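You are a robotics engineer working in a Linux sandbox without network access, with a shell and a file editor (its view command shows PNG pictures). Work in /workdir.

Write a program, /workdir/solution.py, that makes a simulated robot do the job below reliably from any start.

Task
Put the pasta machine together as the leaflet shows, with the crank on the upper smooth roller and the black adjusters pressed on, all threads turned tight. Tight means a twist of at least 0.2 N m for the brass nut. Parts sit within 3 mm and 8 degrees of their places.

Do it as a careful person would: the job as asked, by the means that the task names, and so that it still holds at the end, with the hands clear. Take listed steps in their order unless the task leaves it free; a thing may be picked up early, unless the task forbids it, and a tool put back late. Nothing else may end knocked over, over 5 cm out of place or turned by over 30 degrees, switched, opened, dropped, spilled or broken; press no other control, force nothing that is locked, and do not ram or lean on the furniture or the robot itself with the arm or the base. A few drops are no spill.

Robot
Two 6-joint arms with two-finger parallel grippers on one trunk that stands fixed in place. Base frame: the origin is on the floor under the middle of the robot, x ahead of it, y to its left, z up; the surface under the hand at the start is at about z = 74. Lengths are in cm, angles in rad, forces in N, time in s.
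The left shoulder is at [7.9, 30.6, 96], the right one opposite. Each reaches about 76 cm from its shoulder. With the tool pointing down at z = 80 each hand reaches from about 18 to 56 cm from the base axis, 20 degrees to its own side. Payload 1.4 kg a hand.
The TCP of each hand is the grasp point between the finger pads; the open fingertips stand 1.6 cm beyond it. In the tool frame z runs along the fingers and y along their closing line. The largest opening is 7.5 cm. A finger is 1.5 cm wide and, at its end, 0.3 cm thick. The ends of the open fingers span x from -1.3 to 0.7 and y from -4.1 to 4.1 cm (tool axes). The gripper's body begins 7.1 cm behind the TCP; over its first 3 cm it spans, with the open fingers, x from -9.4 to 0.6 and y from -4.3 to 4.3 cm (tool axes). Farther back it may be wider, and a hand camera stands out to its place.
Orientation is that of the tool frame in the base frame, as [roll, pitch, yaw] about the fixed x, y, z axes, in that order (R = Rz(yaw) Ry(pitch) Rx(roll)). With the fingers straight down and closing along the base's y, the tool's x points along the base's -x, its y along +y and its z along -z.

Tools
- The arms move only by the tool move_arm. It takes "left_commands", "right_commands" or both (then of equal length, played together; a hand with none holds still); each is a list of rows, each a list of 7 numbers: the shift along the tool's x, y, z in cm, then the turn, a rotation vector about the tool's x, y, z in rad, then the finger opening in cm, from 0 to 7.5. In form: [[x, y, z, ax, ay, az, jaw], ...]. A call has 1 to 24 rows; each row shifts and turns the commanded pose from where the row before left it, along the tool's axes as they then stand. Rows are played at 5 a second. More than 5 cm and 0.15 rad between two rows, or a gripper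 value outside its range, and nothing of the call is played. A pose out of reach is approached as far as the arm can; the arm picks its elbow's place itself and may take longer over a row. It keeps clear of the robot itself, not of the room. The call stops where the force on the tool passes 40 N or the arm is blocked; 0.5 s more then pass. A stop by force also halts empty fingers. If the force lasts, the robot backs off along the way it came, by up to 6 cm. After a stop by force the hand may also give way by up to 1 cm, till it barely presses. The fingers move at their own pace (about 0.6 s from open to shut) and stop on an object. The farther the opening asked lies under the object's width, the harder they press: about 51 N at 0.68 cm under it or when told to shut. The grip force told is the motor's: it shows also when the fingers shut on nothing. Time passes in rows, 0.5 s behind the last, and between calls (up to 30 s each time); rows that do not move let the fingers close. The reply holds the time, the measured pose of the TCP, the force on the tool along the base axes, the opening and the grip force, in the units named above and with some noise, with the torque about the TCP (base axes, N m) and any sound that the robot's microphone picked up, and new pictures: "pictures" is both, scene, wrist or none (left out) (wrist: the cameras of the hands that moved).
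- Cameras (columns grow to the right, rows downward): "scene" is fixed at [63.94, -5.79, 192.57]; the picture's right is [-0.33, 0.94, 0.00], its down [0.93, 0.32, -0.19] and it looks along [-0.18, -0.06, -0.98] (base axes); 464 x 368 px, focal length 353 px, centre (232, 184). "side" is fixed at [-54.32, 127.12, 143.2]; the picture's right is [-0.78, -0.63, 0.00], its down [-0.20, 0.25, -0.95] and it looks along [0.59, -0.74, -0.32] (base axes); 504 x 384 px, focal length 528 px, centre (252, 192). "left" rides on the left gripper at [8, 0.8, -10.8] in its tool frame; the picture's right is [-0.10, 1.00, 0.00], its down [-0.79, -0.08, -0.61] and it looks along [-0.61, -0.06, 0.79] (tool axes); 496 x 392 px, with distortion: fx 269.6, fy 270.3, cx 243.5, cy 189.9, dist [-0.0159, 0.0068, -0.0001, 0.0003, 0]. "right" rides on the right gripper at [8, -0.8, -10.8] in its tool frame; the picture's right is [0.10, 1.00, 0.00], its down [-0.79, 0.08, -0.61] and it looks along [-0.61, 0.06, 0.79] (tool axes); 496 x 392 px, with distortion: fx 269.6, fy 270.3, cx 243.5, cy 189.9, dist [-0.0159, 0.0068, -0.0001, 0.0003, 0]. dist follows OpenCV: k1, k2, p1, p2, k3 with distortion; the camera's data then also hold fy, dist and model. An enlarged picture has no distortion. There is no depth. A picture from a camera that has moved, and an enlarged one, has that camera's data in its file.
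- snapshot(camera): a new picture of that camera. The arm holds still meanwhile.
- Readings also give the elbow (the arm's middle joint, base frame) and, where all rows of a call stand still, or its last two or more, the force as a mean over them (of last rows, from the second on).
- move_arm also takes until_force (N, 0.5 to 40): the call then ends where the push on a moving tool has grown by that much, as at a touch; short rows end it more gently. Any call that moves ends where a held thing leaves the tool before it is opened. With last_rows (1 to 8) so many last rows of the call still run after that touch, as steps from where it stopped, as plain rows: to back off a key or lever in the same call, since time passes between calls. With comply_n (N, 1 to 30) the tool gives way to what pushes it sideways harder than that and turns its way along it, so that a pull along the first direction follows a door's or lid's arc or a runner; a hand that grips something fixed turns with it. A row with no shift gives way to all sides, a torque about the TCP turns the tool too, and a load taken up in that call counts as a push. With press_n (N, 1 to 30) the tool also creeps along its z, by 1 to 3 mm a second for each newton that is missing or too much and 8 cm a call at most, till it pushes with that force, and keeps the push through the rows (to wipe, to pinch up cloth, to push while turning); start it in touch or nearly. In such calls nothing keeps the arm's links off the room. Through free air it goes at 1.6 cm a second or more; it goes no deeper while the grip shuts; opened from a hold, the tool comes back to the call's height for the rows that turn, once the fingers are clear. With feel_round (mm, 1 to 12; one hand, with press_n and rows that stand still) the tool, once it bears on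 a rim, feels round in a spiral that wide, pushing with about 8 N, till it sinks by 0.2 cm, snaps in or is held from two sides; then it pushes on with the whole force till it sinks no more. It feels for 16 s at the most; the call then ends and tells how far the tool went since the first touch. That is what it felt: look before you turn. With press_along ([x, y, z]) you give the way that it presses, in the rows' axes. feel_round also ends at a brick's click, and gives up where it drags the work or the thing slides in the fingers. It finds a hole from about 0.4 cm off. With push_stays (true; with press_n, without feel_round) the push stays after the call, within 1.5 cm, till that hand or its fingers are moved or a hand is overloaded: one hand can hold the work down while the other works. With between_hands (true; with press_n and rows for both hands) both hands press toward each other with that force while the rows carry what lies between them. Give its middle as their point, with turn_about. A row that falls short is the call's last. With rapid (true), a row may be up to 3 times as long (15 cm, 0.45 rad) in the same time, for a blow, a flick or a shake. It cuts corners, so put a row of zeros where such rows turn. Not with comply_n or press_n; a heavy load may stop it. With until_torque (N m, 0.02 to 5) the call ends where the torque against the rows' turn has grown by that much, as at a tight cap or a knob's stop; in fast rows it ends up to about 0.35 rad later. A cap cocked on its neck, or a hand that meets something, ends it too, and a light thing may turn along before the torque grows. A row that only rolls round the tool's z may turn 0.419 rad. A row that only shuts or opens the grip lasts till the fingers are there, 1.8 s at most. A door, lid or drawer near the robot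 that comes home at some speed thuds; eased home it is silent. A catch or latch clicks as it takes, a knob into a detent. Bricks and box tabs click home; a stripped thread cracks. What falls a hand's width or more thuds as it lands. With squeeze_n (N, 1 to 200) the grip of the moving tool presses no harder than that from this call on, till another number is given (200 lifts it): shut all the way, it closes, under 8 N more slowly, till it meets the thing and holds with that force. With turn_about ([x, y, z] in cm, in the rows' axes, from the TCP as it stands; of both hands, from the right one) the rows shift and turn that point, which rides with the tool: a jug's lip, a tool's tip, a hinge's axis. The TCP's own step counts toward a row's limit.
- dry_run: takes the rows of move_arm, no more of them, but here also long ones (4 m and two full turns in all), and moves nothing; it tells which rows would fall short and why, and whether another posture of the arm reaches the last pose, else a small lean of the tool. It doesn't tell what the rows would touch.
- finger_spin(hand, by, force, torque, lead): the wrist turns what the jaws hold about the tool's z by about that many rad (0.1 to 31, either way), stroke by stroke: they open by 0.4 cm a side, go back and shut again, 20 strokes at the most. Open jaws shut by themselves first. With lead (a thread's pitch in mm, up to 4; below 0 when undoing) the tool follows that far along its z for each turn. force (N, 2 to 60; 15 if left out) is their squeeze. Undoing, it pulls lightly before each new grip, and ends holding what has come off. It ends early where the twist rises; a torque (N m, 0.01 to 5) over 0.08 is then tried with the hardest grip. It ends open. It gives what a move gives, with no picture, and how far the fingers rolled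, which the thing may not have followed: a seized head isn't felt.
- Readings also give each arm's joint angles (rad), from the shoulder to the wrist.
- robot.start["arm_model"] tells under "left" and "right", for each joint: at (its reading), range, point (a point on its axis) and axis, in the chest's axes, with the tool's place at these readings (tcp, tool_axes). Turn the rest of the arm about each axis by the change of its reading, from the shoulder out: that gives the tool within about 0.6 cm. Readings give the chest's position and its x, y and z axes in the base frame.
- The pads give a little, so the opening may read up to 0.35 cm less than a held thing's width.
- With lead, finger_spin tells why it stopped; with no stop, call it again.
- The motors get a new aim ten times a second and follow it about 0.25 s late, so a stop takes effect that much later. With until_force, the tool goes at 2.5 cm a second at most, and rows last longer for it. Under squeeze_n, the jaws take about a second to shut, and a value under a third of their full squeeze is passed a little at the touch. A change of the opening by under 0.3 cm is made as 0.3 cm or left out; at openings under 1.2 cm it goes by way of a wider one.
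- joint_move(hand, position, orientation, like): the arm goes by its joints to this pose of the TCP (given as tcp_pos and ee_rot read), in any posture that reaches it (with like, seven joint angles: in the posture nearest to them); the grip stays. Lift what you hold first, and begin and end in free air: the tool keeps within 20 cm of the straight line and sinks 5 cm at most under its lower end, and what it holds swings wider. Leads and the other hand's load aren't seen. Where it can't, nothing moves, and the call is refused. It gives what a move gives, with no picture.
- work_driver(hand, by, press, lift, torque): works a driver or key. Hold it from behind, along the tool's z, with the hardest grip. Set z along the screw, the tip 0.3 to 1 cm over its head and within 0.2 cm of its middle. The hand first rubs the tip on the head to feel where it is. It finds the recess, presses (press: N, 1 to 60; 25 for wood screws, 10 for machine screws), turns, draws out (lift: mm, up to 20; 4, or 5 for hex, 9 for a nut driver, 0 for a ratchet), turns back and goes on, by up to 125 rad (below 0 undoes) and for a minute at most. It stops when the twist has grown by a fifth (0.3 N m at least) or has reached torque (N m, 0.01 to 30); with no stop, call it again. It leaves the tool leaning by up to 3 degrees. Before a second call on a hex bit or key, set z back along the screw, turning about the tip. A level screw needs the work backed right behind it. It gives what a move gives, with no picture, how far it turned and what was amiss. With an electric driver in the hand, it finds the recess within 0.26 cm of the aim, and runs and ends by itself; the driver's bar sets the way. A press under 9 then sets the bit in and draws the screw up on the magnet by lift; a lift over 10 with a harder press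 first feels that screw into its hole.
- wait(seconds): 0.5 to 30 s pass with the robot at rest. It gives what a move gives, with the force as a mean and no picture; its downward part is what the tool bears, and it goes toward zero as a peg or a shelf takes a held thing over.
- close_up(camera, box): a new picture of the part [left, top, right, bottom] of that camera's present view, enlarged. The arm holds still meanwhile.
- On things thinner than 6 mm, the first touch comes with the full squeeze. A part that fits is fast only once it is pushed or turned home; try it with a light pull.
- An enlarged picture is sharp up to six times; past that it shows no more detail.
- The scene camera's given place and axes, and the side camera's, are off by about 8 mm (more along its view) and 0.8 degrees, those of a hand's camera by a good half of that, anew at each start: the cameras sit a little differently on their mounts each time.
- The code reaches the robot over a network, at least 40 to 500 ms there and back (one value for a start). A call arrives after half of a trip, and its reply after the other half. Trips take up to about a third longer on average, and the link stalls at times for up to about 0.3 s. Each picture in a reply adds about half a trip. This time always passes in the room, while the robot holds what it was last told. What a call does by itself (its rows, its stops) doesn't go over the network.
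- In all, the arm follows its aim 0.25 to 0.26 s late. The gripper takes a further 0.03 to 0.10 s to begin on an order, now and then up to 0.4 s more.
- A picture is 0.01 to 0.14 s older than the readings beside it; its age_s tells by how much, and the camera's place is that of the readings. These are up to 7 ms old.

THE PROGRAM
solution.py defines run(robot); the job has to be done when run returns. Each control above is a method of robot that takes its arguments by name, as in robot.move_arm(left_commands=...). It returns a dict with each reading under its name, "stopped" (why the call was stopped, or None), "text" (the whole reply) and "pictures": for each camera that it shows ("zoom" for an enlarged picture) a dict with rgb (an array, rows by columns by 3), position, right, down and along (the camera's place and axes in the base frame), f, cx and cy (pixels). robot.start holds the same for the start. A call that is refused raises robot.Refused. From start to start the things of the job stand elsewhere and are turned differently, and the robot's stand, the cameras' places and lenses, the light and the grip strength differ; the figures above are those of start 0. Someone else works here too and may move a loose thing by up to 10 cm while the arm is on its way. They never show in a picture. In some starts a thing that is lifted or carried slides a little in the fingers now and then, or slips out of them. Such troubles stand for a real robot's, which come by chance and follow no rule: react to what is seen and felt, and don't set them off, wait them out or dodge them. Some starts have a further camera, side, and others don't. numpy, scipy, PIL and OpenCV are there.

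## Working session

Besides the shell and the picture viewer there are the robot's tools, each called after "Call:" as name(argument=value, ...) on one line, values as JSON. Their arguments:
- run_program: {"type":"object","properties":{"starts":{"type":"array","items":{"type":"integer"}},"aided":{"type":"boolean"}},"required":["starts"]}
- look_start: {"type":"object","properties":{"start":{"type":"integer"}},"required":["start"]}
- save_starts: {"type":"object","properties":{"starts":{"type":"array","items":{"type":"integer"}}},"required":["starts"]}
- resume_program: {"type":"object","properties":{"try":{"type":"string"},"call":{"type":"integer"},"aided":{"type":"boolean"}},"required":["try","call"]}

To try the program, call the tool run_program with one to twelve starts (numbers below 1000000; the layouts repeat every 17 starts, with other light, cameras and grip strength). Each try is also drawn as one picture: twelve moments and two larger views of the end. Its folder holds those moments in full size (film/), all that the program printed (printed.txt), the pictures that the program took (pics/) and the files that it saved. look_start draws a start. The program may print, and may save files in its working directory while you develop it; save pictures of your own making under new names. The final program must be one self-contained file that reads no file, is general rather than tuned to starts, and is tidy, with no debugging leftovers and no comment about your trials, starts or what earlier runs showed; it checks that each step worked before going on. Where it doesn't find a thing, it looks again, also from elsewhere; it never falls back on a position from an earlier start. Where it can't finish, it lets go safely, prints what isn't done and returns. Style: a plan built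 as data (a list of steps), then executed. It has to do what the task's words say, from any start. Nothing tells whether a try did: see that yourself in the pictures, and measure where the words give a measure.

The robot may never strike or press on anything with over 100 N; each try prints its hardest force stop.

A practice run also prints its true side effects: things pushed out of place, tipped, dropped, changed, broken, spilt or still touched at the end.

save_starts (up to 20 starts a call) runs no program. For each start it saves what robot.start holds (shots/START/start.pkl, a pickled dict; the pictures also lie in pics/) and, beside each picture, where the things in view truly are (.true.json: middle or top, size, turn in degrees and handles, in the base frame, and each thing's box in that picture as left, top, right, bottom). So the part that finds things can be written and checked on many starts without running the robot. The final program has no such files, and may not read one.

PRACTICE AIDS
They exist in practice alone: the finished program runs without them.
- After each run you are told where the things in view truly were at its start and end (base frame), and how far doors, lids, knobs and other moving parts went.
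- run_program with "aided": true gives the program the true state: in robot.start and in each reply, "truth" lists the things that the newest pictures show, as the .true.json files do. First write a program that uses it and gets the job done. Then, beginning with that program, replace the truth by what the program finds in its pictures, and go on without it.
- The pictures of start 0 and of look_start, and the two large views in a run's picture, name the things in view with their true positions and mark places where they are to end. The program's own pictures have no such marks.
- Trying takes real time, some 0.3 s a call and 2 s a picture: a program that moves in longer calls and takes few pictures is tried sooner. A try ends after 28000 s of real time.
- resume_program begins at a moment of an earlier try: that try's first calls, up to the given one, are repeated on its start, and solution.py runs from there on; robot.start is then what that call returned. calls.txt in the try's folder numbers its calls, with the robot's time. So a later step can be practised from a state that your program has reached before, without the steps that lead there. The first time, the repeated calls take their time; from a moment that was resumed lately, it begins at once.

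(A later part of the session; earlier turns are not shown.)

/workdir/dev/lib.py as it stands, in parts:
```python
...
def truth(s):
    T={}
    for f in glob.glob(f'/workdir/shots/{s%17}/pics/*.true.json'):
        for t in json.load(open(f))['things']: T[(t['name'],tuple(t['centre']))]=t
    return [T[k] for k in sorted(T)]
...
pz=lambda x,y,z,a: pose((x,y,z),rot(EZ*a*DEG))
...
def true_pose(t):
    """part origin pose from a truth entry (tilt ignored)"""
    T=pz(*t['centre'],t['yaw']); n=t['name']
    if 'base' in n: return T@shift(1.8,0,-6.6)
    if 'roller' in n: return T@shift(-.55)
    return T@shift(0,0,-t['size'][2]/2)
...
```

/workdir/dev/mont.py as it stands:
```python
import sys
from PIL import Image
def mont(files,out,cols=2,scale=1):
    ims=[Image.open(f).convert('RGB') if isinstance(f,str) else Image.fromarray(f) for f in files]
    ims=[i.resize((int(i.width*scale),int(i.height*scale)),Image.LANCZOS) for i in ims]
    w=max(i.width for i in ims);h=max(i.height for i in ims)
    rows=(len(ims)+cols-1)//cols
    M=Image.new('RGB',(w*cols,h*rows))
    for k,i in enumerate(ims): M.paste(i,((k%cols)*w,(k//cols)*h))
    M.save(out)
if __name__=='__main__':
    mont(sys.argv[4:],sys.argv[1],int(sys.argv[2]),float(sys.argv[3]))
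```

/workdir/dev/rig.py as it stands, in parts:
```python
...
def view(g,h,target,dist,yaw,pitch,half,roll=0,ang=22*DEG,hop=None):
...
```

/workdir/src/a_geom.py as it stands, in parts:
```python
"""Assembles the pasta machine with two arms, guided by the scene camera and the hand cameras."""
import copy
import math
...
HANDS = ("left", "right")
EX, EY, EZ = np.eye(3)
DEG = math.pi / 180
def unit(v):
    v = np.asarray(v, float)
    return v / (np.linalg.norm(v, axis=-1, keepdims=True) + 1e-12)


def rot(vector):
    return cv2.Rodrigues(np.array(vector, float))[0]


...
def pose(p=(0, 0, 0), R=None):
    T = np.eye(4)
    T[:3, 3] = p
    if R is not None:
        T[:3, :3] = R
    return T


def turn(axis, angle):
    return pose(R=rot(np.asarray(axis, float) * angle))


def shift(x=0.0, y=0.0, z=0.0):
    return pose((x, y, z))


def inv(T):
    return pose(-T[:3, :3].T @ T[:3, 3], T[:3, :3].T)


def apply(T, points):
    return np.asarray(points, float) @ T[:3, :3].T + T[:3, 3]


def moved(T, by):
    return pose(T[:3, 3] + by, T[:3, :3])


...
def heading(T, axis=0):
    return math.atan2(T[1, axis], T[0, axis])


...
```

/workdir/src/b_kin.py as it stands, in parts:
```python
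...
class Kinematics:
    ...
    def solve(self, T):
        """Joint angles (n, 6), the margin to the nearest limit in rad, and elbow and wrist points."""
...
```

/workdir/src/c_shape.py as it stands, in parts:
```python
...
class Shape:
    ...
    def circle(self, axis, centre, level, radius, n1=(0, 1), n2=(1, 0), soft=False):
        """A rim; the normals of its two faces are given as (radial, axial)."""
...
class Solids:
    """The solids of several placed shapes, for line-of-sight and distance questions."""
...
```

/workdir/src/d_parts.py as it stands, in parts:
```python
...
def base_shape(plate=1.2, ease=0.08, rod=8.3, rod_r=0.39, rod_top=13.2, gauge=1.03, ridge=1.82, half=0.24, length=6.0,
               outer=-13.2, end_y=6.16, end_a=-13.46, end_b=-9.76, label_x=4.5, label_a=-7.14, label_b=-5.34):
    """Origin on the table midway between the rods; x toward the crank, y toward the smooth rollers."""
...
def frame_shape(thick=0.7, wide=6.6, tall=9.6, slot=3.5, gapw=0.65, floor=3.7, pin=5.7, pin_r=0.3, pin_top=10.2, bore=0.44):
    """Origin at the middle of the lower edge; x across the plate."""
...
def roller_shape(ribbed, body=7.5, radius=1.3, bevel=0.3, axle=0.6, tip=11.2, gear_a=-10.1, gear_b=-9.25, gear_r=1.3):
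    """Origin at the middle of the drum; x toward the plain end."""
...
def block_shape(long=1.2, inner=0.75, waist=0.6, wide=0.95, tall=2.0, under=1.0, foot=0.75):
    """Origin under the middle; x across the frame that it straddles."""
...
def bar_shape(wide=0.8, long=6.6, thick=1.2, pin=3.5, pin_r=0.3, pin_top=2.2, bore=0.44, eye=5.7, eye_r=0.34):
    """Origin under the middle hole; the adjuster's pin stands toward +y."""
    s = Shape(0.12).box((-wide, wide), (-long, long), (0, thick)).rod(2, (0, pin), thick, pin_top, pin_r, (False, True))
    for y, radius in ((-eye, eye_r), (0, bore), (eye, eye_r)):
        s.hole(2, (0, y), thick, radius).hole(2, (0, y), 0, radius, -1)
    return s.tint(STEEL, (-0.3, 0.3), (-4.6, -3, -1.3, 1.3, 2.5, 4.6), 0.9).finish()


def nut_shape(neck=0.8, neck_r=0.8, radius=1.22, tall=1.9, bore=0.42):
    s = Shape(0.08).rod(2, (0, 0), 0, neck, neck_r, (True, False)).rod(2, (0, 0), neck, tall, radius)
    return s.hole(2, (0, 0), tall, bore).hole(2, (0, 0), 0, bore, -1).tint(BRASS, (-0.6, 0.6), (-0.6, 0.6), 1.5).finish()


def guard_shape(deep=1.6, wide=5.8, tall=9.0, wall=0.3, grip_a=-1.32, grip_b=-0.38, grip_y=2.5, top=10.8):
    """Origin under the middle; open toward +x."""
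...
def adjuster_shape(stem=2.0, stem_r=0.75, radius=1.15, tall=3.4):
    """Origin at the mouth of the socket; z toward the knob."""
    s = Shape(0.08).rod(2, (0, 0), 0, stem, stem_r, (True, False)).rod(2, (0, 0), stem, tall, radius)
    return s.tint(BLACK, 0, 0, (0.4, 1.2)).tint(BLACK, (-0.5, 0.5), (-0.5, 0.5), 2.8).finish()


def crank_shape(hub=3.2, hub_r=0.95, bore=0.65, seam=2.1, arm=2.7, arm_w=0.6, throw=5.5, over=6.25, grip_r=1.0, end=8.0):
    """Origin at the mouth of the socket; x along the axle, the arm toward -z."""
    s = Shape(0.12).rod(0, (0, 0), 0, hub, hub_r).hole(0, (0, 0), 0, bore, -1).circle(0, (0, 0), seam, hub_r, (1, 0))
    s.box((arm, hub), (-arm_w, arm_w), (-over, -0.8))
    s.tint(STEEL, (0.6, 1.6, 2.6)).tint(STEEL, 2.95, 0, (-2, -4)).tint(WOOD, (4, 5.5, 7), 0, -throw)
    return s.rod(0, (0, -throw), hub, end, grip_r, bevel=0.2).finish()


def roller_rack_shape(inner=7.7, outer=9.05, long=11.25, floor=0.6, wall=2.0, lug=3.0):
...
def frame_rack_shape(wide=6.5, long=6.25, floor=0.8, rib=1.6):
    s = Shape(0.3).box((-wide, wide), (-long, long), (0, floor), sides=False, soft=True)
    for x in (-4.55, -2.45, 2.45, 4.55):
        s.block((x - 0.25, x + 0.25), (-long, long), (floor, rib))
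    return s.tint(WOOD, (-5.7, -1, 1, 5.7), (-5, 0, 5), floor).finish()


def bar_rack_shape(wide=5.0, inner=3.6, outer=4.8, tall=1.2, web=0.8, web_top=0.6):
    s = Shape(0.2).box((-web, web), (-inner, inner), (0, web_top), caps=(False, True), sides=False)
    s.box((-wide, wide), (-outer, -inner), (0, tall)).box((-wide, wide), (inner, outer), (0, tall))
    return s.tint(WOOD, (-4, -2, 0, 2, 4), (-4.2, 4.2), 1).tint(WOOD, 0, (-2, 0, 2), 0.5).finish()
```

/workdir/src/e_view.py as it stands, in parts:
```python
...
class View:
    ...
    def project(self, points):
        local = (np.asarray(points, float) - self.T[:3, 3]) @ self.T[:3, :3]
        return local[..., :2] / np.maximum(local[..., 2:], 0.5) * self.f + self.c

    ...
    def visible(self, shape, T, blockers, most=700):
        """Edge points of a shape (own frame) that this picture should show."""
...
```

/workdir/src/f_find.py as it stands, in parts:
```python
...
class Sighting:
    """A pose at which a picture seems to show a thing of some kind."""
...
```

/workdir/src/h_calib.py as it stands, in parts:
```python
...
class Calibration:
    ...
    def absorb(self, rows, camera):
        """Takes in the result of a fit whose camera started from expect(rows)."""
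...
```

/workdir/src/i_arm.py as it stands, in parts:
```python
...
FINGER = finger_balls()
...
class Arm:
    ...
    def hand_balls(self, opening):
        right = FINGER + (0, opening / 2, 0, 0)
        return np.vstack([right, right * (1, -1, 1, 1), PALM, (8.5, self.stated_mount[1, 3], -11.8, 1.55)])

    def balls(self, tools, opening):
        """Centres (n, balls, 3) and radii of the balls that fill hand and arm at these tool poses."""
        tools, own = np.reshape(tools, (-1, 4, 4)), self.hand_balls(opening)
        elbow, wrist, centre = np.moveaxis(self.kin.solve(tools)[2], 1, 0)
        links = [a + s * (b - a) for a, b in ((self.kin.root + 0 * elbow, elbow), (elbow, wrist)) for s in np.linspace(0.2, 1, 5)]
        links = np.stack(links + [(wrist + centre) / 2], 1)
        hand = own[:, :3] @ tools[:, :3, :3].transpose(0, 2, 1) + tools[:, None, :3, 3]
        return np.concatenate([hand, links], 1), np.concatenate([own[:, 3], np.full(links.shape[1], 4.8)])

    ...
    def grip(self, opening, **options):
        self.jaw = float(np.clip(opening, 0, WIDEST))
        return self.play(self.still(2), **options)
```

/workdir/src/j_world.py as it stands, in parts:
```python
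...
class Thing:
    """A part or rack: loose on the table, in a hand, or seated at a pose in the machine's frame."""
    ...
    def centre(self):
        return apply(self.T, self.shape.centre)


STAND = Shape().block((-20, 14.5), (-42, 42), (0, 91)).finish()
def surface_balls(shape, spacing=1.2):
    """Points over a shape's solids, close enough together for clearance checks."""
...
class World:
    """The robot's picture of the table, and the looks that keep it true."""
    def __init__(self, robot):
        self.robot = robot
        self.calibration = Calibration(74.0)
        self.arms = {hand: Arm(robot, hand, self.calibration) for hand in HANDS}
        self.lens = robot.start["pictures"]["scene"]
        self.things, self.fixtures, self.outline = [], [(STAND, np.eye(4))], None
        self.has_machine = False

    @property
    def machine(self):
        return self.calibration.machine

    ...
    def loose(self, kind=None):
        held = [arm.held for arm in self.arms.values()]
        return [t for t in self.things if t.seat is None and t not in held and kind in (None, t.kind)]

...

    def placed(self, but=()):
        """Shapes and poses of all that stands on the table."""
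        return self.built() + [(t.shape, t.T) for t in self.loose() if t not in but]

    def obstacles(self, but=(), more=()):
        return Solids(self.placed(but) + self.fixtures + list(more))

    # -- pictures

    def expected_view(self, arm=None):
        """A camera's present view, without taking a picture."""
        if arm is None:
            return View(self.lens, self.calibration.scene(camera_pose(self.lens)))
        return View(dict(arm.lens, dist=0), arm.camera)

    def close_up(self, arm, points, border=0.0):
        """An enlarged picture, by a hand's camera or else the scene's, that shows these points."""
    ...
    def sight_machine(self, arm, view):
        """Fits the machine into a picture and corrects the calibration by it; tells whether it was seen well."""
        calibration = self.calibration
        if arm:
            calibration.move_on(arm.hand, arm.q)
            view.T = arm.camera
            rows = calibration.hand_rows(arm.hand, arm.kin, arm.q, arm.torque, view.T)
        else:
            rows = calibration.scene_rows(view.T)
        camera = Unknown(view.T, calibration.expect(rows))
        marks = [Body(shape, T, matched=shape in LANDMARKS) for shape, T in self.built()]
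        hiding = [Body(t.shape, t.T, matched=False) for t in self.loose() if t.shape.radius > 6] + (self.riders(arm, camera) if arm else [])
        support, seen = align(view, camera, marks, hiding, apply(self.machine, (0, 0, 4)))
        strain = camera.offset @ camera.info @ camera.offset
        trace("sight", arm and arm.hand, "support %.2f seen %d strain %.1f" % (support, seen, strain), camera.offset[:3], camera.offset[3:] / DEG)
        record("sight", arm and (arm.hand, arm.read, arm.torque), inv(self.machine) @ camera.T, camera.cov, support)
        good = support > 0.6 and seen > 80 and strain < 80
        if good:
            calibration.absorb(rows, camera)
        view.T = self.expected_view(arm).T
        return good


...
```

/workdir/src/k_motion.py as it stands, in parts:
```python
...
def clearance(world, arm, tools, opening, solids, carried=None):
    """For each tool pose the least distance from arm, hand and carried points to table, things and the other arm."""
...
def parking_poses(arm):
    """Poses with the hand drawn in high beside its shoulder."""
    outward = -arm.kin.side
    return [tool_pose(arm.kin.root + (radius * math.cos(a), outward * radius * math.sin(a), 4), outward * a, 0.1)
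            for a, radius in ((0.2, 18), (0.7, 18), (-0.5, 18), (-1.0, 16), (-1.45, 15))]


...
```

```bash
cd /workdir; cat > src/g_kinds.py <<'E'
# ---------------------------------------------------------------- kinds of things: how they rest and how they are gripped

class Rest:
    """One way of lying on the table, and how far a thing may depart from it when it lies on a rack."""

    def __init__(self, shape, R=np.eye(4), turns=2 * math.pi, lift=0.0, slack=0.08, tilt=(0.4, 0.4), usable=True):
        self.down = shift(z=-apply(R, shape.corners)[:, 2].min()) @ R
        self.T, self.turns, self.slack, self.tilt, self.usable = moved(self.down, (0, 0, lift)), turns, slack, tilt, usable

    def spread(self, T, sideways, yaw=10.0):
        return spread((sideways, sideways, self.slack), (*self.tilt, yaw), T @ inv(self.T))


class Grip:
    """A tool pose in a part's frame. A poor grip serves only to bring the part to a handier place."""

    def __init__(self, T, width, cost, poor, settled):
        self.T, self.width, self.cost, self.poor, self.settled = T, width, cost, poor, settled


def grips(point, closing, width, pitches, backs, approach=-EZ, cost=0.0, poor=False, skews=(0,)):
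    """Grips that close on a point: tipped about the closing line, held back along the fingers, skewed about the approach."""
    found = []
    for across, pitch, back, askew in itertools.product((closing, -closing), pitches, backs, skews):
        square = pose(point, np.array([np.cross(across, approach), across, approach]).T)
        reach = turn(EY, pitch * DEG) @ shift(z=-back)
        price = cost + 3 * poor + 2 * (back - backs[0]) + abs(askew) / 10
        found.append(Grip(square @ turn(EZ, askew * DEG) @ reach, width, price, poor, square @ reach))
    return found


class Kind:
    def __init__(self, name, shape, girth, rests, grips=(), axis=EZ, order=1, weight=0.2):
        self.name, self.shape, self.girth, self.grips, self.weight = name, shape, girth, grips, weight
        self.rests = [Rest(shape, **rest) for rest in rests]
        self.twins = np.array([turn(axis, k * 2 * math.pi / order) for k in range(order)])

    def twin_nearest(self, T, reference):
        """Of the poses in which the thing looks the same, the one most like the reference."""
        poses = T @ self.twins
        return poses[np.einsum("nij,ij->n", poses[:, :3, :3], reference[:3, :3]).argmax()]


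HALF, QUARTER, ROUND = math.pi, math.pi / 2, 72
TIPS = (-56, -50, -42, -33, -22, -11, 0, 11, 22, 33, 42, 50, 56)

BASE = Kind("base", base_shape(), 3.0, [{}])
FRAME = Kind("side frame", frame_shape(), 1.0,
             [dict(turns=HALF, lift=0.7, slack=0.3, tilt=(0.7, 1.5), usable=False)],
             grips((0, 0, 7.8), EX, 1.4, TIPS, (0.0, 0.8)), order=2, weight=3.0)
RIBBED, SMOOTH = (Kind(name + " roller", roller_shape(name == "ribbed"), 1.0, [dict(lift=0.8, slack=0.7, tilt=(0.1, 2))],
                       grips((0, 0, 0), EY, 2.6, TIPS[2:-2], (0.4, 0.8)) + grips((0, 0, 0), EY, 2.6, TIPS[2:-2], (1.25,), poor=True),
                       EX, ROUND, weight=3.0) for name in ("ribbed", "smooth"))
BLOCK = Kind("slide block", block_shape(), 0.6, [dict(turns=HALF)],
             grips((0, 0, 1.6), EX, 2.4, TIPS, (0.8, 1.15))
             + grips((0, 0, 1.6), EX, 2.4, (50, 56, 60), (1.3,), poor=True, skews=(-25, -12, 0, 12, 25))
             + grips((0, 0, 1.6), EY, 1.9, (0, 22, 42, 50, 56, 60), (1.0, 1.3), poor=True, skews=(-25, -12, 0, 12, 25)), order=2, weight=0.05)
BAR = Kind("top bar", bar_shape(), 0.6, [dict(lift=0.6, slack=0.7, tilt=(8, 3))],
           grips((0, 0, 0.7), EX, 1.6, TIPS, (0.9, 1.2)) + grips((0, -2, 0.7), EX, 1.6, TIPS, (0.9, 1.2), cost=1)
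           + grips((0, 1.6, 0.7), EX, 1.6, TIPS, (0.9, 1.2), cost=1)
           + [g for a in range(-45, 46, 15) for g in grips((0, 3.5, 1.8), rot(EZ * a * DEG) @ EY, 0.6, TIPS, (1.2,), cost=abs(a) / 20, poor=True)],
           weight=1.0)
NUT = Kind("brass nut", nut_shape(), 0.7, [dict(turns=0)], grips((0, 0, 1.35), EX, 2.44, TIPS, (0.8, 1.15)), order=ROUND)
GUARD = Kind("gear guard", guard_shape(), 1.2, [{}],
             grips((-0.85, 0, 10.0), EX, 0.94, TIPS, (0.9, 1.2)) + grips((-0.85, 0, 10.0), EY, 5.0, TIPS, (0.9, 1.2), cost=0.5), weight=1.0)
ADJUSTER = Kind("adjuster", adjuster_shape(), 0.6, [dict(R=turn(EY, QUARTER), tilt=(0.4, 6)), dict(turns=0)],
                grips((0, 0, 2.7), EX, 2.3, (0, *range(-135, -29, 15), *range(30, 136, 15)), (0.3, 0.8, 1.1)), order=ROUND, weight=0.1)
CRANK = Kind("crank", crank_shape(), 0.7, [dict(R=turn(EX, QUARTER))],
             grips((1.9, 0, 0), EZ, 1.9, TIPS, (0.9,), approach=-EY), weight=0.8)
ROLLER_RACK = Kind("roller rack", roller_rack_shape(), 2.5, [dict(turns=HALF)])
FRAME_RACK = Kind("frame rack", frame_rack_shape(), 1.0, [dict(turns=HALF)])
BAR_RACK = Kind("bar rack", bar_rack_shape(), 0.5, [dict(turns=HALF)])
KIT = {GUARD: 1, FRAME: 2, RIBBED: 2, SMOOTH: 2, BAR: 2, CRANK: 1, BLOCK: 4, NUT: 2, ADJUSTER: 2, ROLLER_RACK: 1, FRAME_RACK: 1, BAR_RACK: 1}
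E
sed -i 's/^import copy$/import copy\nimport itertools/' src/a_geom.py
cat > src/l_plan.py <<'E'
# ---------------------------------------------------------------- choosing hands, grips and places to regrip

STAND_OFF = 4.5


class Station:
    """A place of a part, the way by which it comes or leaves, and what each hand's grips cost there."""

    def __init__(self, world, thing, T, way=(0, 0, 2.5), slack=1.3, upright=0.0, only=None, fee=0.0):
        kind = thing.kind
        self.world, self.thing, self.way, self.slack, self.fee = world, thing, np.array(way, float), slack, fee
        self.grips = kind.grips if only is None else only
        self.poses = T @ kind.twins[::max(1, len(kind.twins) // 36)]
        self.tools = self.poses[:, None] @ np.array([g.T for g in self.grips])
        flat = self.tools.reshape(-1, 4, 4)
        lean = np.arccos(np.clip(-flat[:, :3, 2] @ unit(way), -1, 1))
        self.costs = np.full((2, len(flat)), np.inf)
        for h, arm in enumerate(world.arms.values()):
            chosen, margin = np.flatnonzero(flat[:, 2, 2] < 0.1), np.inf
            for stage in (np.eye(4), shift(z=-STAND_OFF), None):
                tools = flat[chosen] + pose(way) - np.eye(4) if stage is None else flat[chosen] @ stage
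                q, here, _ = arm.kin.solve(tools)
                margin = np.minimum(margin, here)
                good = margin > 0.02
                chosen, margin, q = chosen[good], margin[good], q[good]
            self.costs[h, chosen] = 0.25 / (margin + 0.05) + 0.6 * (q[:, 4] - QUARTER) ** 2 + (0.6 + upright) * lean[chosen] ** 2
        self.costs = self.costs.reshape(2, *self.tools.shape[:2])
        self.checked = np.zeros(self.costs.shape, bool)

    @property
    def best(self):
        """The cost of each hand and grip, with the part in its handiest turn."""
        return self.costs.min(1).ravel()

    def check(self, solids, entries):
        """Adds the price of tight room, or rules out what would touch something, for (hand, twin, grip) entries."""
        for h, width in {(h, self.grips[g].width) for h, _, g in entries}:
            t, g = np.array([(t, g) for hand, t, g in entries if hand == h and self.grips[g].width == width]).T
            tools, arm = self.tools[t, g], self.world.arms[HANDS[h]]
            room = clearance(self.world, arm, tools, width + self.slack, solids)
            free = np.flatnonzero(room > 0.03)
            for share in (0.25, 0.6, 1.0) * bool(len(free)):
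                backed, lifted = tools[free] @ shift(z=-share * STAND_OFF), tools[free] + pose(share * self.way) - np.eye(4)
                room[free] = np.minimum.reduce([room[free], clearance(self.world, arm, backed, width + self.slack, solids),
                                                clearance(self.world, arm, lifted, width, solids)])
            self.costs[h, t, g] += np.where(room > 0.03, 0.6 / (np.maximum(room, 0) + 0.1), np.inf)
            self.checked[h, t, g] = True

    def confirm(self, solids, column):
        """Checks one hand and grip; tells whether that had been done before."""
        h, g = divmod(column, len(self.grips))
        if self.checked[h, self.costs[h, :, g].argmin(), g]:
            return True
        open_ones = np.argwhere(np.isfinite(self.costs) & ~self.checked)
        order = np.argsort(self.costs[tuple(open_ones.T)] - 100 * ((open_ones[:, 0] == h) & (open_ones[:, 2] == g)))
        self.check(solids, open_ones[order[:40]].tolist())
        return False

    def choice(self, column):
        """The arm, the part's pose and the grip."""
        h, g = divmod(column, len(self.grips))
        return self.world.arms[HANDS[h]], self.poses[self.costs[h, :, g].argmin()], self.grips[g]


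class Floor:
    """For each point of the table, how far it is from all that stands there and from the table's edge."""

    CELL, ORIGIN, SIZE = 0.5, np.array([10.0, -70.0]), (160, 280)

    def __init__(self, world, placed, reserved=()):
        free = cv2.fillConvexPoly(np.zeros(self.SIZE, np.uint8), self.cells(world.outline)[:, ::-1], 1)
        for points in [apply(T, hull) for shape, T in placed for hull in shape.hulls] + list(reserved):
            cv2.fillConvexPoly(free, cv2.convexHull(self.cells(points)[:, ::-1]), 0)
        self.free = ndimage.distance_transform_edt(free) * self.CELL

    def cells(self, points):
        return np.round((points[..., :2] - self.ORIGIN) / self.CELL).astype(np.int32)

    def room(self, points):
        cells = np.clip(self.cells(points), 0, np.array(self.SIZE) - 1)
        return self.free[cells[..., 0], cells[..., 1]]


def free_spots(world, thing, **options):
    """Stations on free patches of the table, in each way of resting and in many headings."""
    floor = Floor(world, world.placed([thing]), world.reserved())
    grid = np.array([(x, y, 0) for x in np.arange(23, 60, 1.5) for y in np.arange(-48, 48.1, 1.5)])
    areas = np.digitize(grid[:, 1], (-25, -10, 10, 25)) + 5 * (grid[:, 0] > 42)
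    reach = np.min([np.linalg.norm(grid[:, :2] - arm.kin.root[:2], axis=1) for arm in world.arms.values()], 0)
    spots = []
    for rest in (rest for rest in thing.kind.rests if rest.usable):
        for yaw in np.arange(0, rest.turns + 1e-9 if rest.turns == 0 else rest.turns - 1e-9, 30 * DEG):
            T = turn(EZ, yaw) @ rest.down
            T = moved(T, (*-apply(T, thing.shape.centre)[:2], world.level))
            room = floor.room(grid[:, None] + apply(T, surface_balls(thing.shape, 1.5))).min(1)
            fees = np.where(room > 1.6, 4 / np.minimum(room + 1e-3, 6) + 0.03 * np.abs(reach - 38), np.inf)
            for area in range(10):
                k = np.where(areas == area, fees, np.inf).argmin()
                if areas[k] == area and np.isfinite(fees[k]):
                    spots.append(Station(world, thing, moved(T, grid[k]), fee=fees[k], **options))
    return spots


def cheapest_chain(start, spots, goals, solids, hop=5.0):
    """Hops (from, column, to) that take a part from the start to a goal, by way of spots on the table if need be."""
    prices = np.tile([g.cost for g in start.grips], 2)
    poor = np.tile([g.poor for g in start.grips], 2)
    stations = spots + goals
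    table = np.array([s.best for s in stations])
    fees = np.array([s.fee for s in stations]) + hop
    for _ in range(400):
        leave, trail, best = (start.best + prices)[None], [], (np.inf, None)
        for _ in range(4 if spots else 1):
            origin, cheapest = leave.argmin(0), leave.min(0)
            arrive = table + cheapest + fees[:, None]
            arrive[len(spots):] += np.array([[np.inf if s.slack < 1 else 0] for s in goals]).clip(0, 1e9) * poor
            trail.append((origin, arrive.argmin(1)))
            total = arrive.min(1)
            k = len(spots) + total[len(spots):].argmin()
            if total[k] < min(best[0], 1e6):
                best = (total[k], k, len(trail))
            leave = total[:len(spots), None] + table[:len(spots)] + prices
        if best[1] is None:
            return None
        chain, k = [], best[1]
        for depth in reversed(range(best[2])):
            column = trail[depth][1][k]
            before = trail[depth][0][column]
            chain.insert(0, (stations[before] if depth else start, column, stations[k]))
            k = before
        sure = [s.confirm(solids, column) for a, column, b in chain for s in (a, b)]
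        if all(sure):
            return chain
        for _, _, s in chain:
            table[stations.index(s)] = s.best
    return None


def plan_move(world, thing, goals):
    """The hops for a loose thing; goals of None stands for any free spot."""
    solids = world.obstacles([thing])
    start = Station(world, thing, thing.T)
    if goals is None:
        return cheapest_chain(start, [], free_spots(world, thing), solids)
    return cheapest_chain(start, [], goals, solids) or cheapest_chain(start, free_spots(world, thing), goals, solids)
E
cat >> dev/trace.py <<'E'
def snap(tag,view,bodies):
    os.makedirs('ov',exist_ok=True); im=view.rgb[:,:,::-1].copy(); bl=Solids((b.shape,b.T) for b in bodies)
    for b in bodies:
        if b.matched:
            e=view.visible(b.shape,b.T,bl,250)
            for p in view.project(apply(b.T,e[:,:3])): cv2.circle(im,(int(p[0]*8),int(p[1]*8)),5,(255,255,0),-1,cv2.LINE_AA,3)
    cv2.imwrite('ov/%04d_%s.jpg'%(_N[0],tag.replace(' ','_')),im)
E
echo "def snap(*a): pass" >> dev/lib.py
python3 - <<'E'
s=open('/workdir/src/j_world.py').read()
s=s.replace('''        self.has_machine = False
''','''        self.has_machine, self.berth = False, None
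''').replace('''    # -- pictures
''','''    def reserved(self):
        """Patches of the table that stay free for the machine and for the hands at its ends."""
        patch = np.array([(x, y, 0) for x in (-16, 21) for y in (-9, 9)])
        return [np.vstack([apply(T, patch) for T in (self.machine, self.machine if self.berth is None else self.berth)])]

    # -- pictures
''').replace('''        if good:
            calibration.absorb(rows, camera)
''','''        snap("machine", view, marks + hiding)
        if good:
            before = self.expected_view().T
            calibration.absorb(rows, camera)
            for thing in self.loose() if arm else ():
                thing.T = self.expected_view().T @ inv(before) @ thing.T
''')
open('/workdir/src/j_world.py','w').write(s)
E
cat > dev/t_plan.py <<'E'
from lib import *
cv2.setNumThreads(1)
class Fake:
    def __init__(s): s.start=start(0)
found=pickle.load(open('data/found.pkl','rb'))
def true_world(L):
    w=World(Fake()); K={k.name:k for k in KIT}; w.outline=np.array([(22,-58),(22,60),(85,60),(85,-58)],np.float32)
    for a in w.arms.values(): a.read=a.kin.solve(parking_poses(a)[0])[0][0]
    add=lambda k,T: w.things.append(Thing(Sighting(k,T,spread(.1,1),1)))
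    for t in truth(L):
        n=t['name']
        if 'base' in n: w.calibration.machine=true_pose(t); w.has_machine=True
        elif 'crank' in n: add(CRANK,pz(*t['centre'],t['yaw'])@shift(-4,-2.75,0)@turn(EX,QUARTER))
        elif 'nut' not in n:
            T=true_pose(t)
            if 'bar' in n: T=pz(*t['centre'],t['yaw'])@shift(z=-1.1)
            add(K[n],T)
    for n,T,_ in found[L+17]:
        if 'rack' in n or n in('adjuster','brass nut'): add(K[n],moved(T,(0,0,74-apply(T,K[n].shape.corners)[:,2].min())))
    return w
E
cat > /tmp/c.py <<'E'
exec(open('t_plan.py').read())
SEATS=[(FRAME,shift(s*8.3,0,1.2),13,0) for s in (-1,1)]+[(k,shift(0,y,z),z0,0) for z,z0 in ((5.5,7),(8.1,4.5)) for k,y in ((RIBBED,-3.5),(SMOOTH,3.5))]+[(BLOCK,shift(x,y,8.7),3,0) for x in (-8.3,8.3) for y in (-3.5,3.5)]+[(BAR,shift(x,0,10.8),3.5,0) for x in (-8.3,8.3)]+[(NUT,shift(x,0,12),2.5,200) for x in (-8.3,8.3)]+[(GUARD,shift(-11.3,0,1.2),10,0)]+[(ADJUSTER,shift(x,3.5,12),2,30) for x in (-8.3,8.3)]
for L in range(17):
    w=true_world(L); t0=time.time(); w.calibration.machine=pz(43,1,74,90*np.sign(heading(w.machine))); line='%d '%L
    for t in w.loose():
        if t.kind.grips and Floor(w,[],[apply(w.machine,BASE.shape.corners)]).room(apply(t.T,t.shape.corners)).min()<1.5:
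            c=plan_move(w,t,None); line+='~'+t.kind.name.split()[-1][:3]+('' if c else '!')
            if c: t.T=c[-1][2].choice(c[-1][1])[1]
    for k,S,up,upr in SEATS:
        opts=[]
        for t in w.loose(k):
            c=plan_move(w,t,[Station(w,t,w.machine@S,(0,0,up),.6,upr)])
            if c: opts.append((len(c),t,c))
            if c and len(c)==1: break
        if not opts: line+=' %s:FAIL'%k.name.split()[-1][:3]; continue
        _,t,c=min(opts,key=lambda o:o[0]); t.seat=S
        line+=' '+k.name.split()[-1][:1]+':'+','.join('%s%.0f%s'%(a.choice(col)[0].hand[0],math.degrees(math.acos(-(a.choice(col)[1]@a.choice(col)[2].T)[2,2])),'p'*a.choice(col)[2].poor) for a,col,b in c)
    print(line,'%.0fs'%(time.time()-t0))
E
cd dev; python3 - < /tmp/c.py
```

```text
0 ~rol~blo~blo!~rol f:r42 f:r33 r:l11 r:l0,l22 r:l0,l0 r:l42,l0 b:l11 b:l11 b:r42 blo:FAIL b:r33 b:r22 n:r11 nut:FAIL g:l50 a:r43 adj:FAIL 48s
1 ~cra!~blo~blo!~adj f:r42 f:r22 r:l20 r:l33 r:l0,l0 r:l30 b:l22 b:l11 b:l22 blo:FAIL b:l33 b:r33 n:r11 n:r0 g:l42 a:r41 a:r15 25s
2 ~blo~blo f:r42 f:r33 r:l11 r:l22 r:l11 r:l11 b:l11 b:l11 b:l22 b:r50 b:l11 b:r11 n:l33 n:r0 g:l22 a:r44 a:r44 10s
3 ~cra!~blo~blo! f:r42 f:r33 r:l11 r:l22 r:l11 r:l33 b:l11 b:r33 b:l22 blo:FAIL b:r33 b:r11 n:r11 n:r0 g:l42,l11 a:r44 a:r46 5s
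4 ~cra~blo~adj!~adj f:r42 f:r33 r:l11 r:l11 r:l20p,l0 r:l11p,l10 b:l0 b:l0 b:l22 b:l33 b:r22 b:r0p,r11 n:r11 n:r0 g:r42 a:r45 adj:FAIL 21s
5 ~cra!~rol~rol f:r42 f:r33 r:l15 r:r22 r:l0 rol:FAIL b:l22 b:r33 b:l42 b:l22p,r11 b:r33 b:r0,r11 nut:FAIL nut:FAIL g:r50 a:l44 adj:FAIL 47s
6 ~cra!~blo~blo~blo! f:r42 f:r33 r:l11 r:l11 r:l0 r:l0 b:r22 b:l11 b:l42 blo:FAIL b:r33 b:r42p,r11 n:r11 nut:FAIL g:l56,l11 a:r44 a:r17 14s
7 ~cra~blo f:r42 f:r22 r:l11 r:l22 r:l42 r:l22 b:l11 b:r33 b:r33 blo:FAIL b:r33 b:r0,r11 n:r33 n:r0 g:l56,l22 a:r26 a:r12 13s
8 ~blo f:r42 f:r33 r:l15 r:l15 r:l0 r:l11 b:l0 b:l22 b:r11 b:l33 b:r33 b:r22 n:r11 n:r42 g:l42 a:r45 a:r42 6s
9 ~cra!~blo~blo~blo~nut f:r42 f:r42 r:l11 r:l11 r:l0 r:l0 b:l0 b:l11 b:r11 b:l50 b:r0,l11 b:r22p,r11 n:r11 n:r0 g:r50 a:r42 a:r45 30s
10 ~cra~blo~blo~adj f:r42 f:r22 r:l30 r:l11 r:l0 r:l10 b:l11 b:l11 b:r0 b:l50 b:r33 b:r56p,r11 n:r11 n:r0 g:l42 a:r42 a:r45 17s
11 ~cra~blo! f:r22 f:r42 r:l22 r:l11 r:l11 r:l22 b:r42 b:r33 b:r33 blo:FAIL b:r11 b:r33 n:r33 n:r11 g:l42 a:r17 a:r44 7s
12 ~cra!~blo~bar~nut! f:r33 f:r42 r:l22 r:l11 r:l22 r:l15 b:l33 b:l22 b:r33 b:l11 b:r33 b:r0,l11 n:l11 nut:FAIL g:l56,r22 a:r43 a:r45 23s
13 ~cra!~adj! f:r42 f:r42 r:l11 r:l22 r:l11 r:l11 blo:FAIL blo:FAIL blo:FAIL blo:FAIL b:r33 b:r11 n:r11 n:r0 g:l50,l22 a:r45 adj:FAIL 12s
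14 ~cra! f:r42 f:r33 r:l11 r:l22 r:l11 rol:FAIL b:l11 b:r33 b:r50,r11 blo:FAIL b:r33 b:r11 n:r42 n:r11 g:l50 a:r44 a:r44 7s
15 ~cra~nut f:r42 f:r22 r:l11 r:l22 r:l0 r:l42 b:l22 b:l42 blo:FAIL blo:FAIL b:l22 b:r0,r11 n:r11 n:r0 g:r50,l22 a:r15 a:r44 13s
16 ~cra!~blo~blo f:r50 f:r42 r:l11 r:l22 rol:FAIL r:l10 b:l11 b:r33 b:l22 b:l33 b:r33 b:r11p,r11 n:r50 n:r22 g:l56 a:r12 a:r1 12s
```

```bash
cd /workdir; python3 - <<'E'
s=open('src/l_plan.py').read()
s=s.replace('''        self.costs = np.full((2, len(flat)), np.inf)
''','''        openings = np.tile([g.width + slack for g in self.grips], len(self.poses))
        self.costs = np.full((2, len(flat)), np.inf)
''').replace('''            for stage in (np.eye(4), shift(z=-STAND_OFF), None):
''','''            chosen = chosen[arm.lowest(flat[chosen], openings[chosen]) > world.level + 0.05]
            for stage in (np.eye(4), shift(z=-STAND_OFF), None):
''')
open('src/l_plan.py','w').write(s)
s=open('src/i_arm.py').read()
s=s.replace('''    def balls(self, tools, opening):
''','''    def lowest(self, tools, openings):
        """The height of the hand's lowest point at each of these tool poses."""
        balls = self.hand_balls(0)
        heights = tools[:, 2, :3] @ balls[:, :3].T - balls[:, 3]
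        fingers = heights[:, :2 * len(FINGER)].min(1) - np.abs(tools[:, 2, 1]) * openings / 2
        return tools[:, 2, 3] + np.minimum(fingers, heights[:, 2 * len(FINGER):].min(1))

    def balls(self, tools, opening):
''')
open('src/i_arm.py','w').write(s)
E
cat >> dev/t_plan.py <<'E'
SEATS=[(FRAME,shift(s*8.3,0,1.2),13,0) for s in (-1,1)]+[(k,shift(0,y,z),z0,0) for z,z0 in ((5.5,7),(8.1,4.5)) for k,y in ((RIBBED,-3.5),(SMOOTH,3.5))]+[(BLOCK,shift(x,y,8.7),3,0) for x in (-8.3,8.3) for y in (-3.5,3.5)]+[(BAR,shift(x,0,10.8),3.5,0) for x in (-8.3,8.3)]+[(NUT,shift(x,0,12),2.5,200) for x in (-8.3,8.3)]+[(GUARD,shift(-11.3,0,1.2),10,0)]+[(ADJUSTER,shift(x,3.5,12),2,30) for x in (-8.3,8.3)]
for L in globals().get('LS',()):
    w=true_world(L); t0=time.time(); w.berth=pz(43,1,74,90*np.sign(heading(w.machine))); line='%d '%L
    for t in w.loose():
        if t.kind.grips and Floor(w,[],[np.vstack([apply(M,BASE.shape.corners) for M in (w.berth,w.machine)])]).room(apply(t.T,t.shape.corners)).min()<1.5:
            c=plan_move(w,t,None); line+='~'+t.kind.name.split()[-1][:3]+('' if c else '!')
            if c: t.T=c[-1][2].choice(c[-1][1])[1]
    w.calibration.machine=w.berth
    for k,S,up,upr in SEATS:
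        opts=[]
        for t in w.loose(k):
            c=plan_move(w,t,[Station(w,t,w.machine@S,(0,0,up),.6,upr)])
            if c: opts.append((len(c),t,c))
            if c and len(c)==1: break
        if not opts: line+=' %s:FAIL%s'%(k.name.split()[-1][:3],[t.centre[:2].round().astype(int).tolist() for t in w.loose(k)]); continue
        _,t,c=min(opts,key=lambda o:o[0]); t.seat=S
        if len(c)>1 or k in (NUT,ADJUSTER): line+=' '+k.name.split()[-1][:2]+':'+','.join('%s%.0f%s'%(a.choice(col)[0].hand[0],math.degrees(math.acos(-(a.choice(col)[1]@a.choice(col)[2].T)[2,2])),'p'*a.choice(col)[2].poor) for a,col,b in c)
    print(line,'%.0fs'%(time.time()-t0))
E
cd dev; (echo "LS=range(17)"; cat t_plan.py) | python3 -
```

```text
0 ~rol~blo~blo~rol ro:l0,l22 ro:l0,l0 ro:l42,l0 nu:r11 nut:FAIL[] ad:r43 ad:r16,r30,r0 24s
1 ~cra~blo~blo~blo~adj ro:l11,l0 nu:r11 nu:r0 ad:r41 ad:r30 15s
2 ~blo~blo nu:l33 nu:r0 ad:r44 ad:r44 9s
3 ~cra~blo~blo~blo nu:r11 nu:r0 gu:l42,l11 ad:r44 ad:r46 9s
4 ~cra~blo~adj~adj ro:l20p,l0 ro:l11p,l10 ba:r0p,r11 nu:r11 nu:r0 ad:r45 ad:r0 13s
5 ~cra~rol~rol rol:FAIL[[57, 31]] bl:l22p,r11 ba:r0,r11 nut:FAIL[] nut:FAIL[] ad:l44 ad:r10,r45,r0 28s
6 ~cra~blo~blo~blo bl:l11,r11 ba:r42p,r11 nu:r11 nut:FAIL[] gu:l56,l11 ad:r44 ad:r17 16s
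7 ~cra~blo~nut blo:FAIL[[66, 7]] ba:r0,r11 nu:r33 nu:r0 gu:l56,l11 ad:r26 ad:r12 15s
8 ~blo nu:r11 nu:r42 ad:r45 ad:r42 4s
9 ~cra~blo~blo~blo~nut ba:r0,l11 ba:r22p,r11 nu:r11 nu:r0 ad:r42 ad:r45 23s
10 ~cra~blo~blo~adj ba:r56p,r11 nu:r11 nu:r0 ad:r42 ad:r31 10s
11 ~cra~blo nu:r33 nu:r11 ad:r17 ad:r44 6s
12 ~cra~blo~bar~nut nu:r0 nu:l0 gu:l56,r22 ad:r43 ad:r45 11s
13 ~cra~adj blo:FAIL[[66, 9], [68, -9], [70, 5], [73, -5]] blo:FAIL[[66, 9], [68, -9], [70, 5], [73, -5]] blo:FAIL[[66, 9], [68, -9], [70, 5], [73, -5]] blo:FAIL[[66, 9], [68, -9], [70, 5], [73, -5]] nu:r11 nu:r0 gu:l50,l33 ad:r45 ad:r31 10s
14 ~cra rol:FAIL[[68, 44]] bl:r50,r11 blo:FAIL[[77, 29]] nu:r42 nu:r11 ad:r44 ad:r44 6s
15 ~cra~nut blo:FAIL[[64, 15], [67, 10]] blo:FAIL[[64, 15], [67, 10]] ba:r0,r11 nu:r11 nu:r0 gu:r50,l22 ad:r15 ad:r44 10s
16 ~cra~blo~blo rol:FAIL[[63, 46]] ba:r11p,r11 nu:r50 nu:r22 ad:r12 ad:r1 9s
```

```bash
cd /workdir/dev; cat > /tmp/c.py <<'E'
exec(open('t_plan.py').read())
for L,xy in ((5,(57,31)),(7,(66,7)),(13,(66,9)),(13,(68,-9)),(13,(70,5)),(13,(73,-5)),(14,(68,44)),(14,(77,29)),(15,(64,15)),(15,(67,10)),(16,(63,46)),(9,(72,32))):
    w=true_world(L); w.calibration.machine=pz(43,1,74,-90)
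    t=min((t for t in w.loose() if t.kind.grips),key=lambda t:np.linalg.norm(t.centre[:2]-xy)); line='%d %s %s'%(L,t.kind.name,xy)
    s=Station(w,t,t.T); n=np.isfinite(s.costs).sum(); line+=' ik %d'%n
    if n:
        for name,sh,T in [('none',STAND,np.eye(4)),('base',BASE.shape,w.machine)]+[(o.kind.name+str(o.centre[:2].round()),o.shape,o.T) for o in w.loose() if o is not t and np.linalg.norm(o.centre-t.centre)<25]:
            s=Station(w,t,t.T); s.check(Solids([(sh,T)]),np.argwhere(np.isfinite(s.costs)).tolist()); m=np.isfinite(s.costs).sum()
            if m<n: line+=' | %s:%d'%(name,m)
    print(line)
E
python3 - < /tmp/c.py
```

```text
5 smooth roller (57, 31) ik 51 | roller rack[45. 23.]:0
7 slide block (66, 7) ik 0
13 slide block (66, 9) ik 0
13 slide block (68, -9) ik 0
13 slide block (70, 5) ik 0
13 slide block (73, -5) ik 0
14 smooth roller (68, 44) ik 0
14 slide block (77, 29) ik 0
15 slide block (64, 15) ik 0
15 slide block (67, 10) ik 0
16 ribbed roller (63, 46) ik 7 | smooth roller[58. 36.]:0
9 slide block (72, 32) ik 6
```

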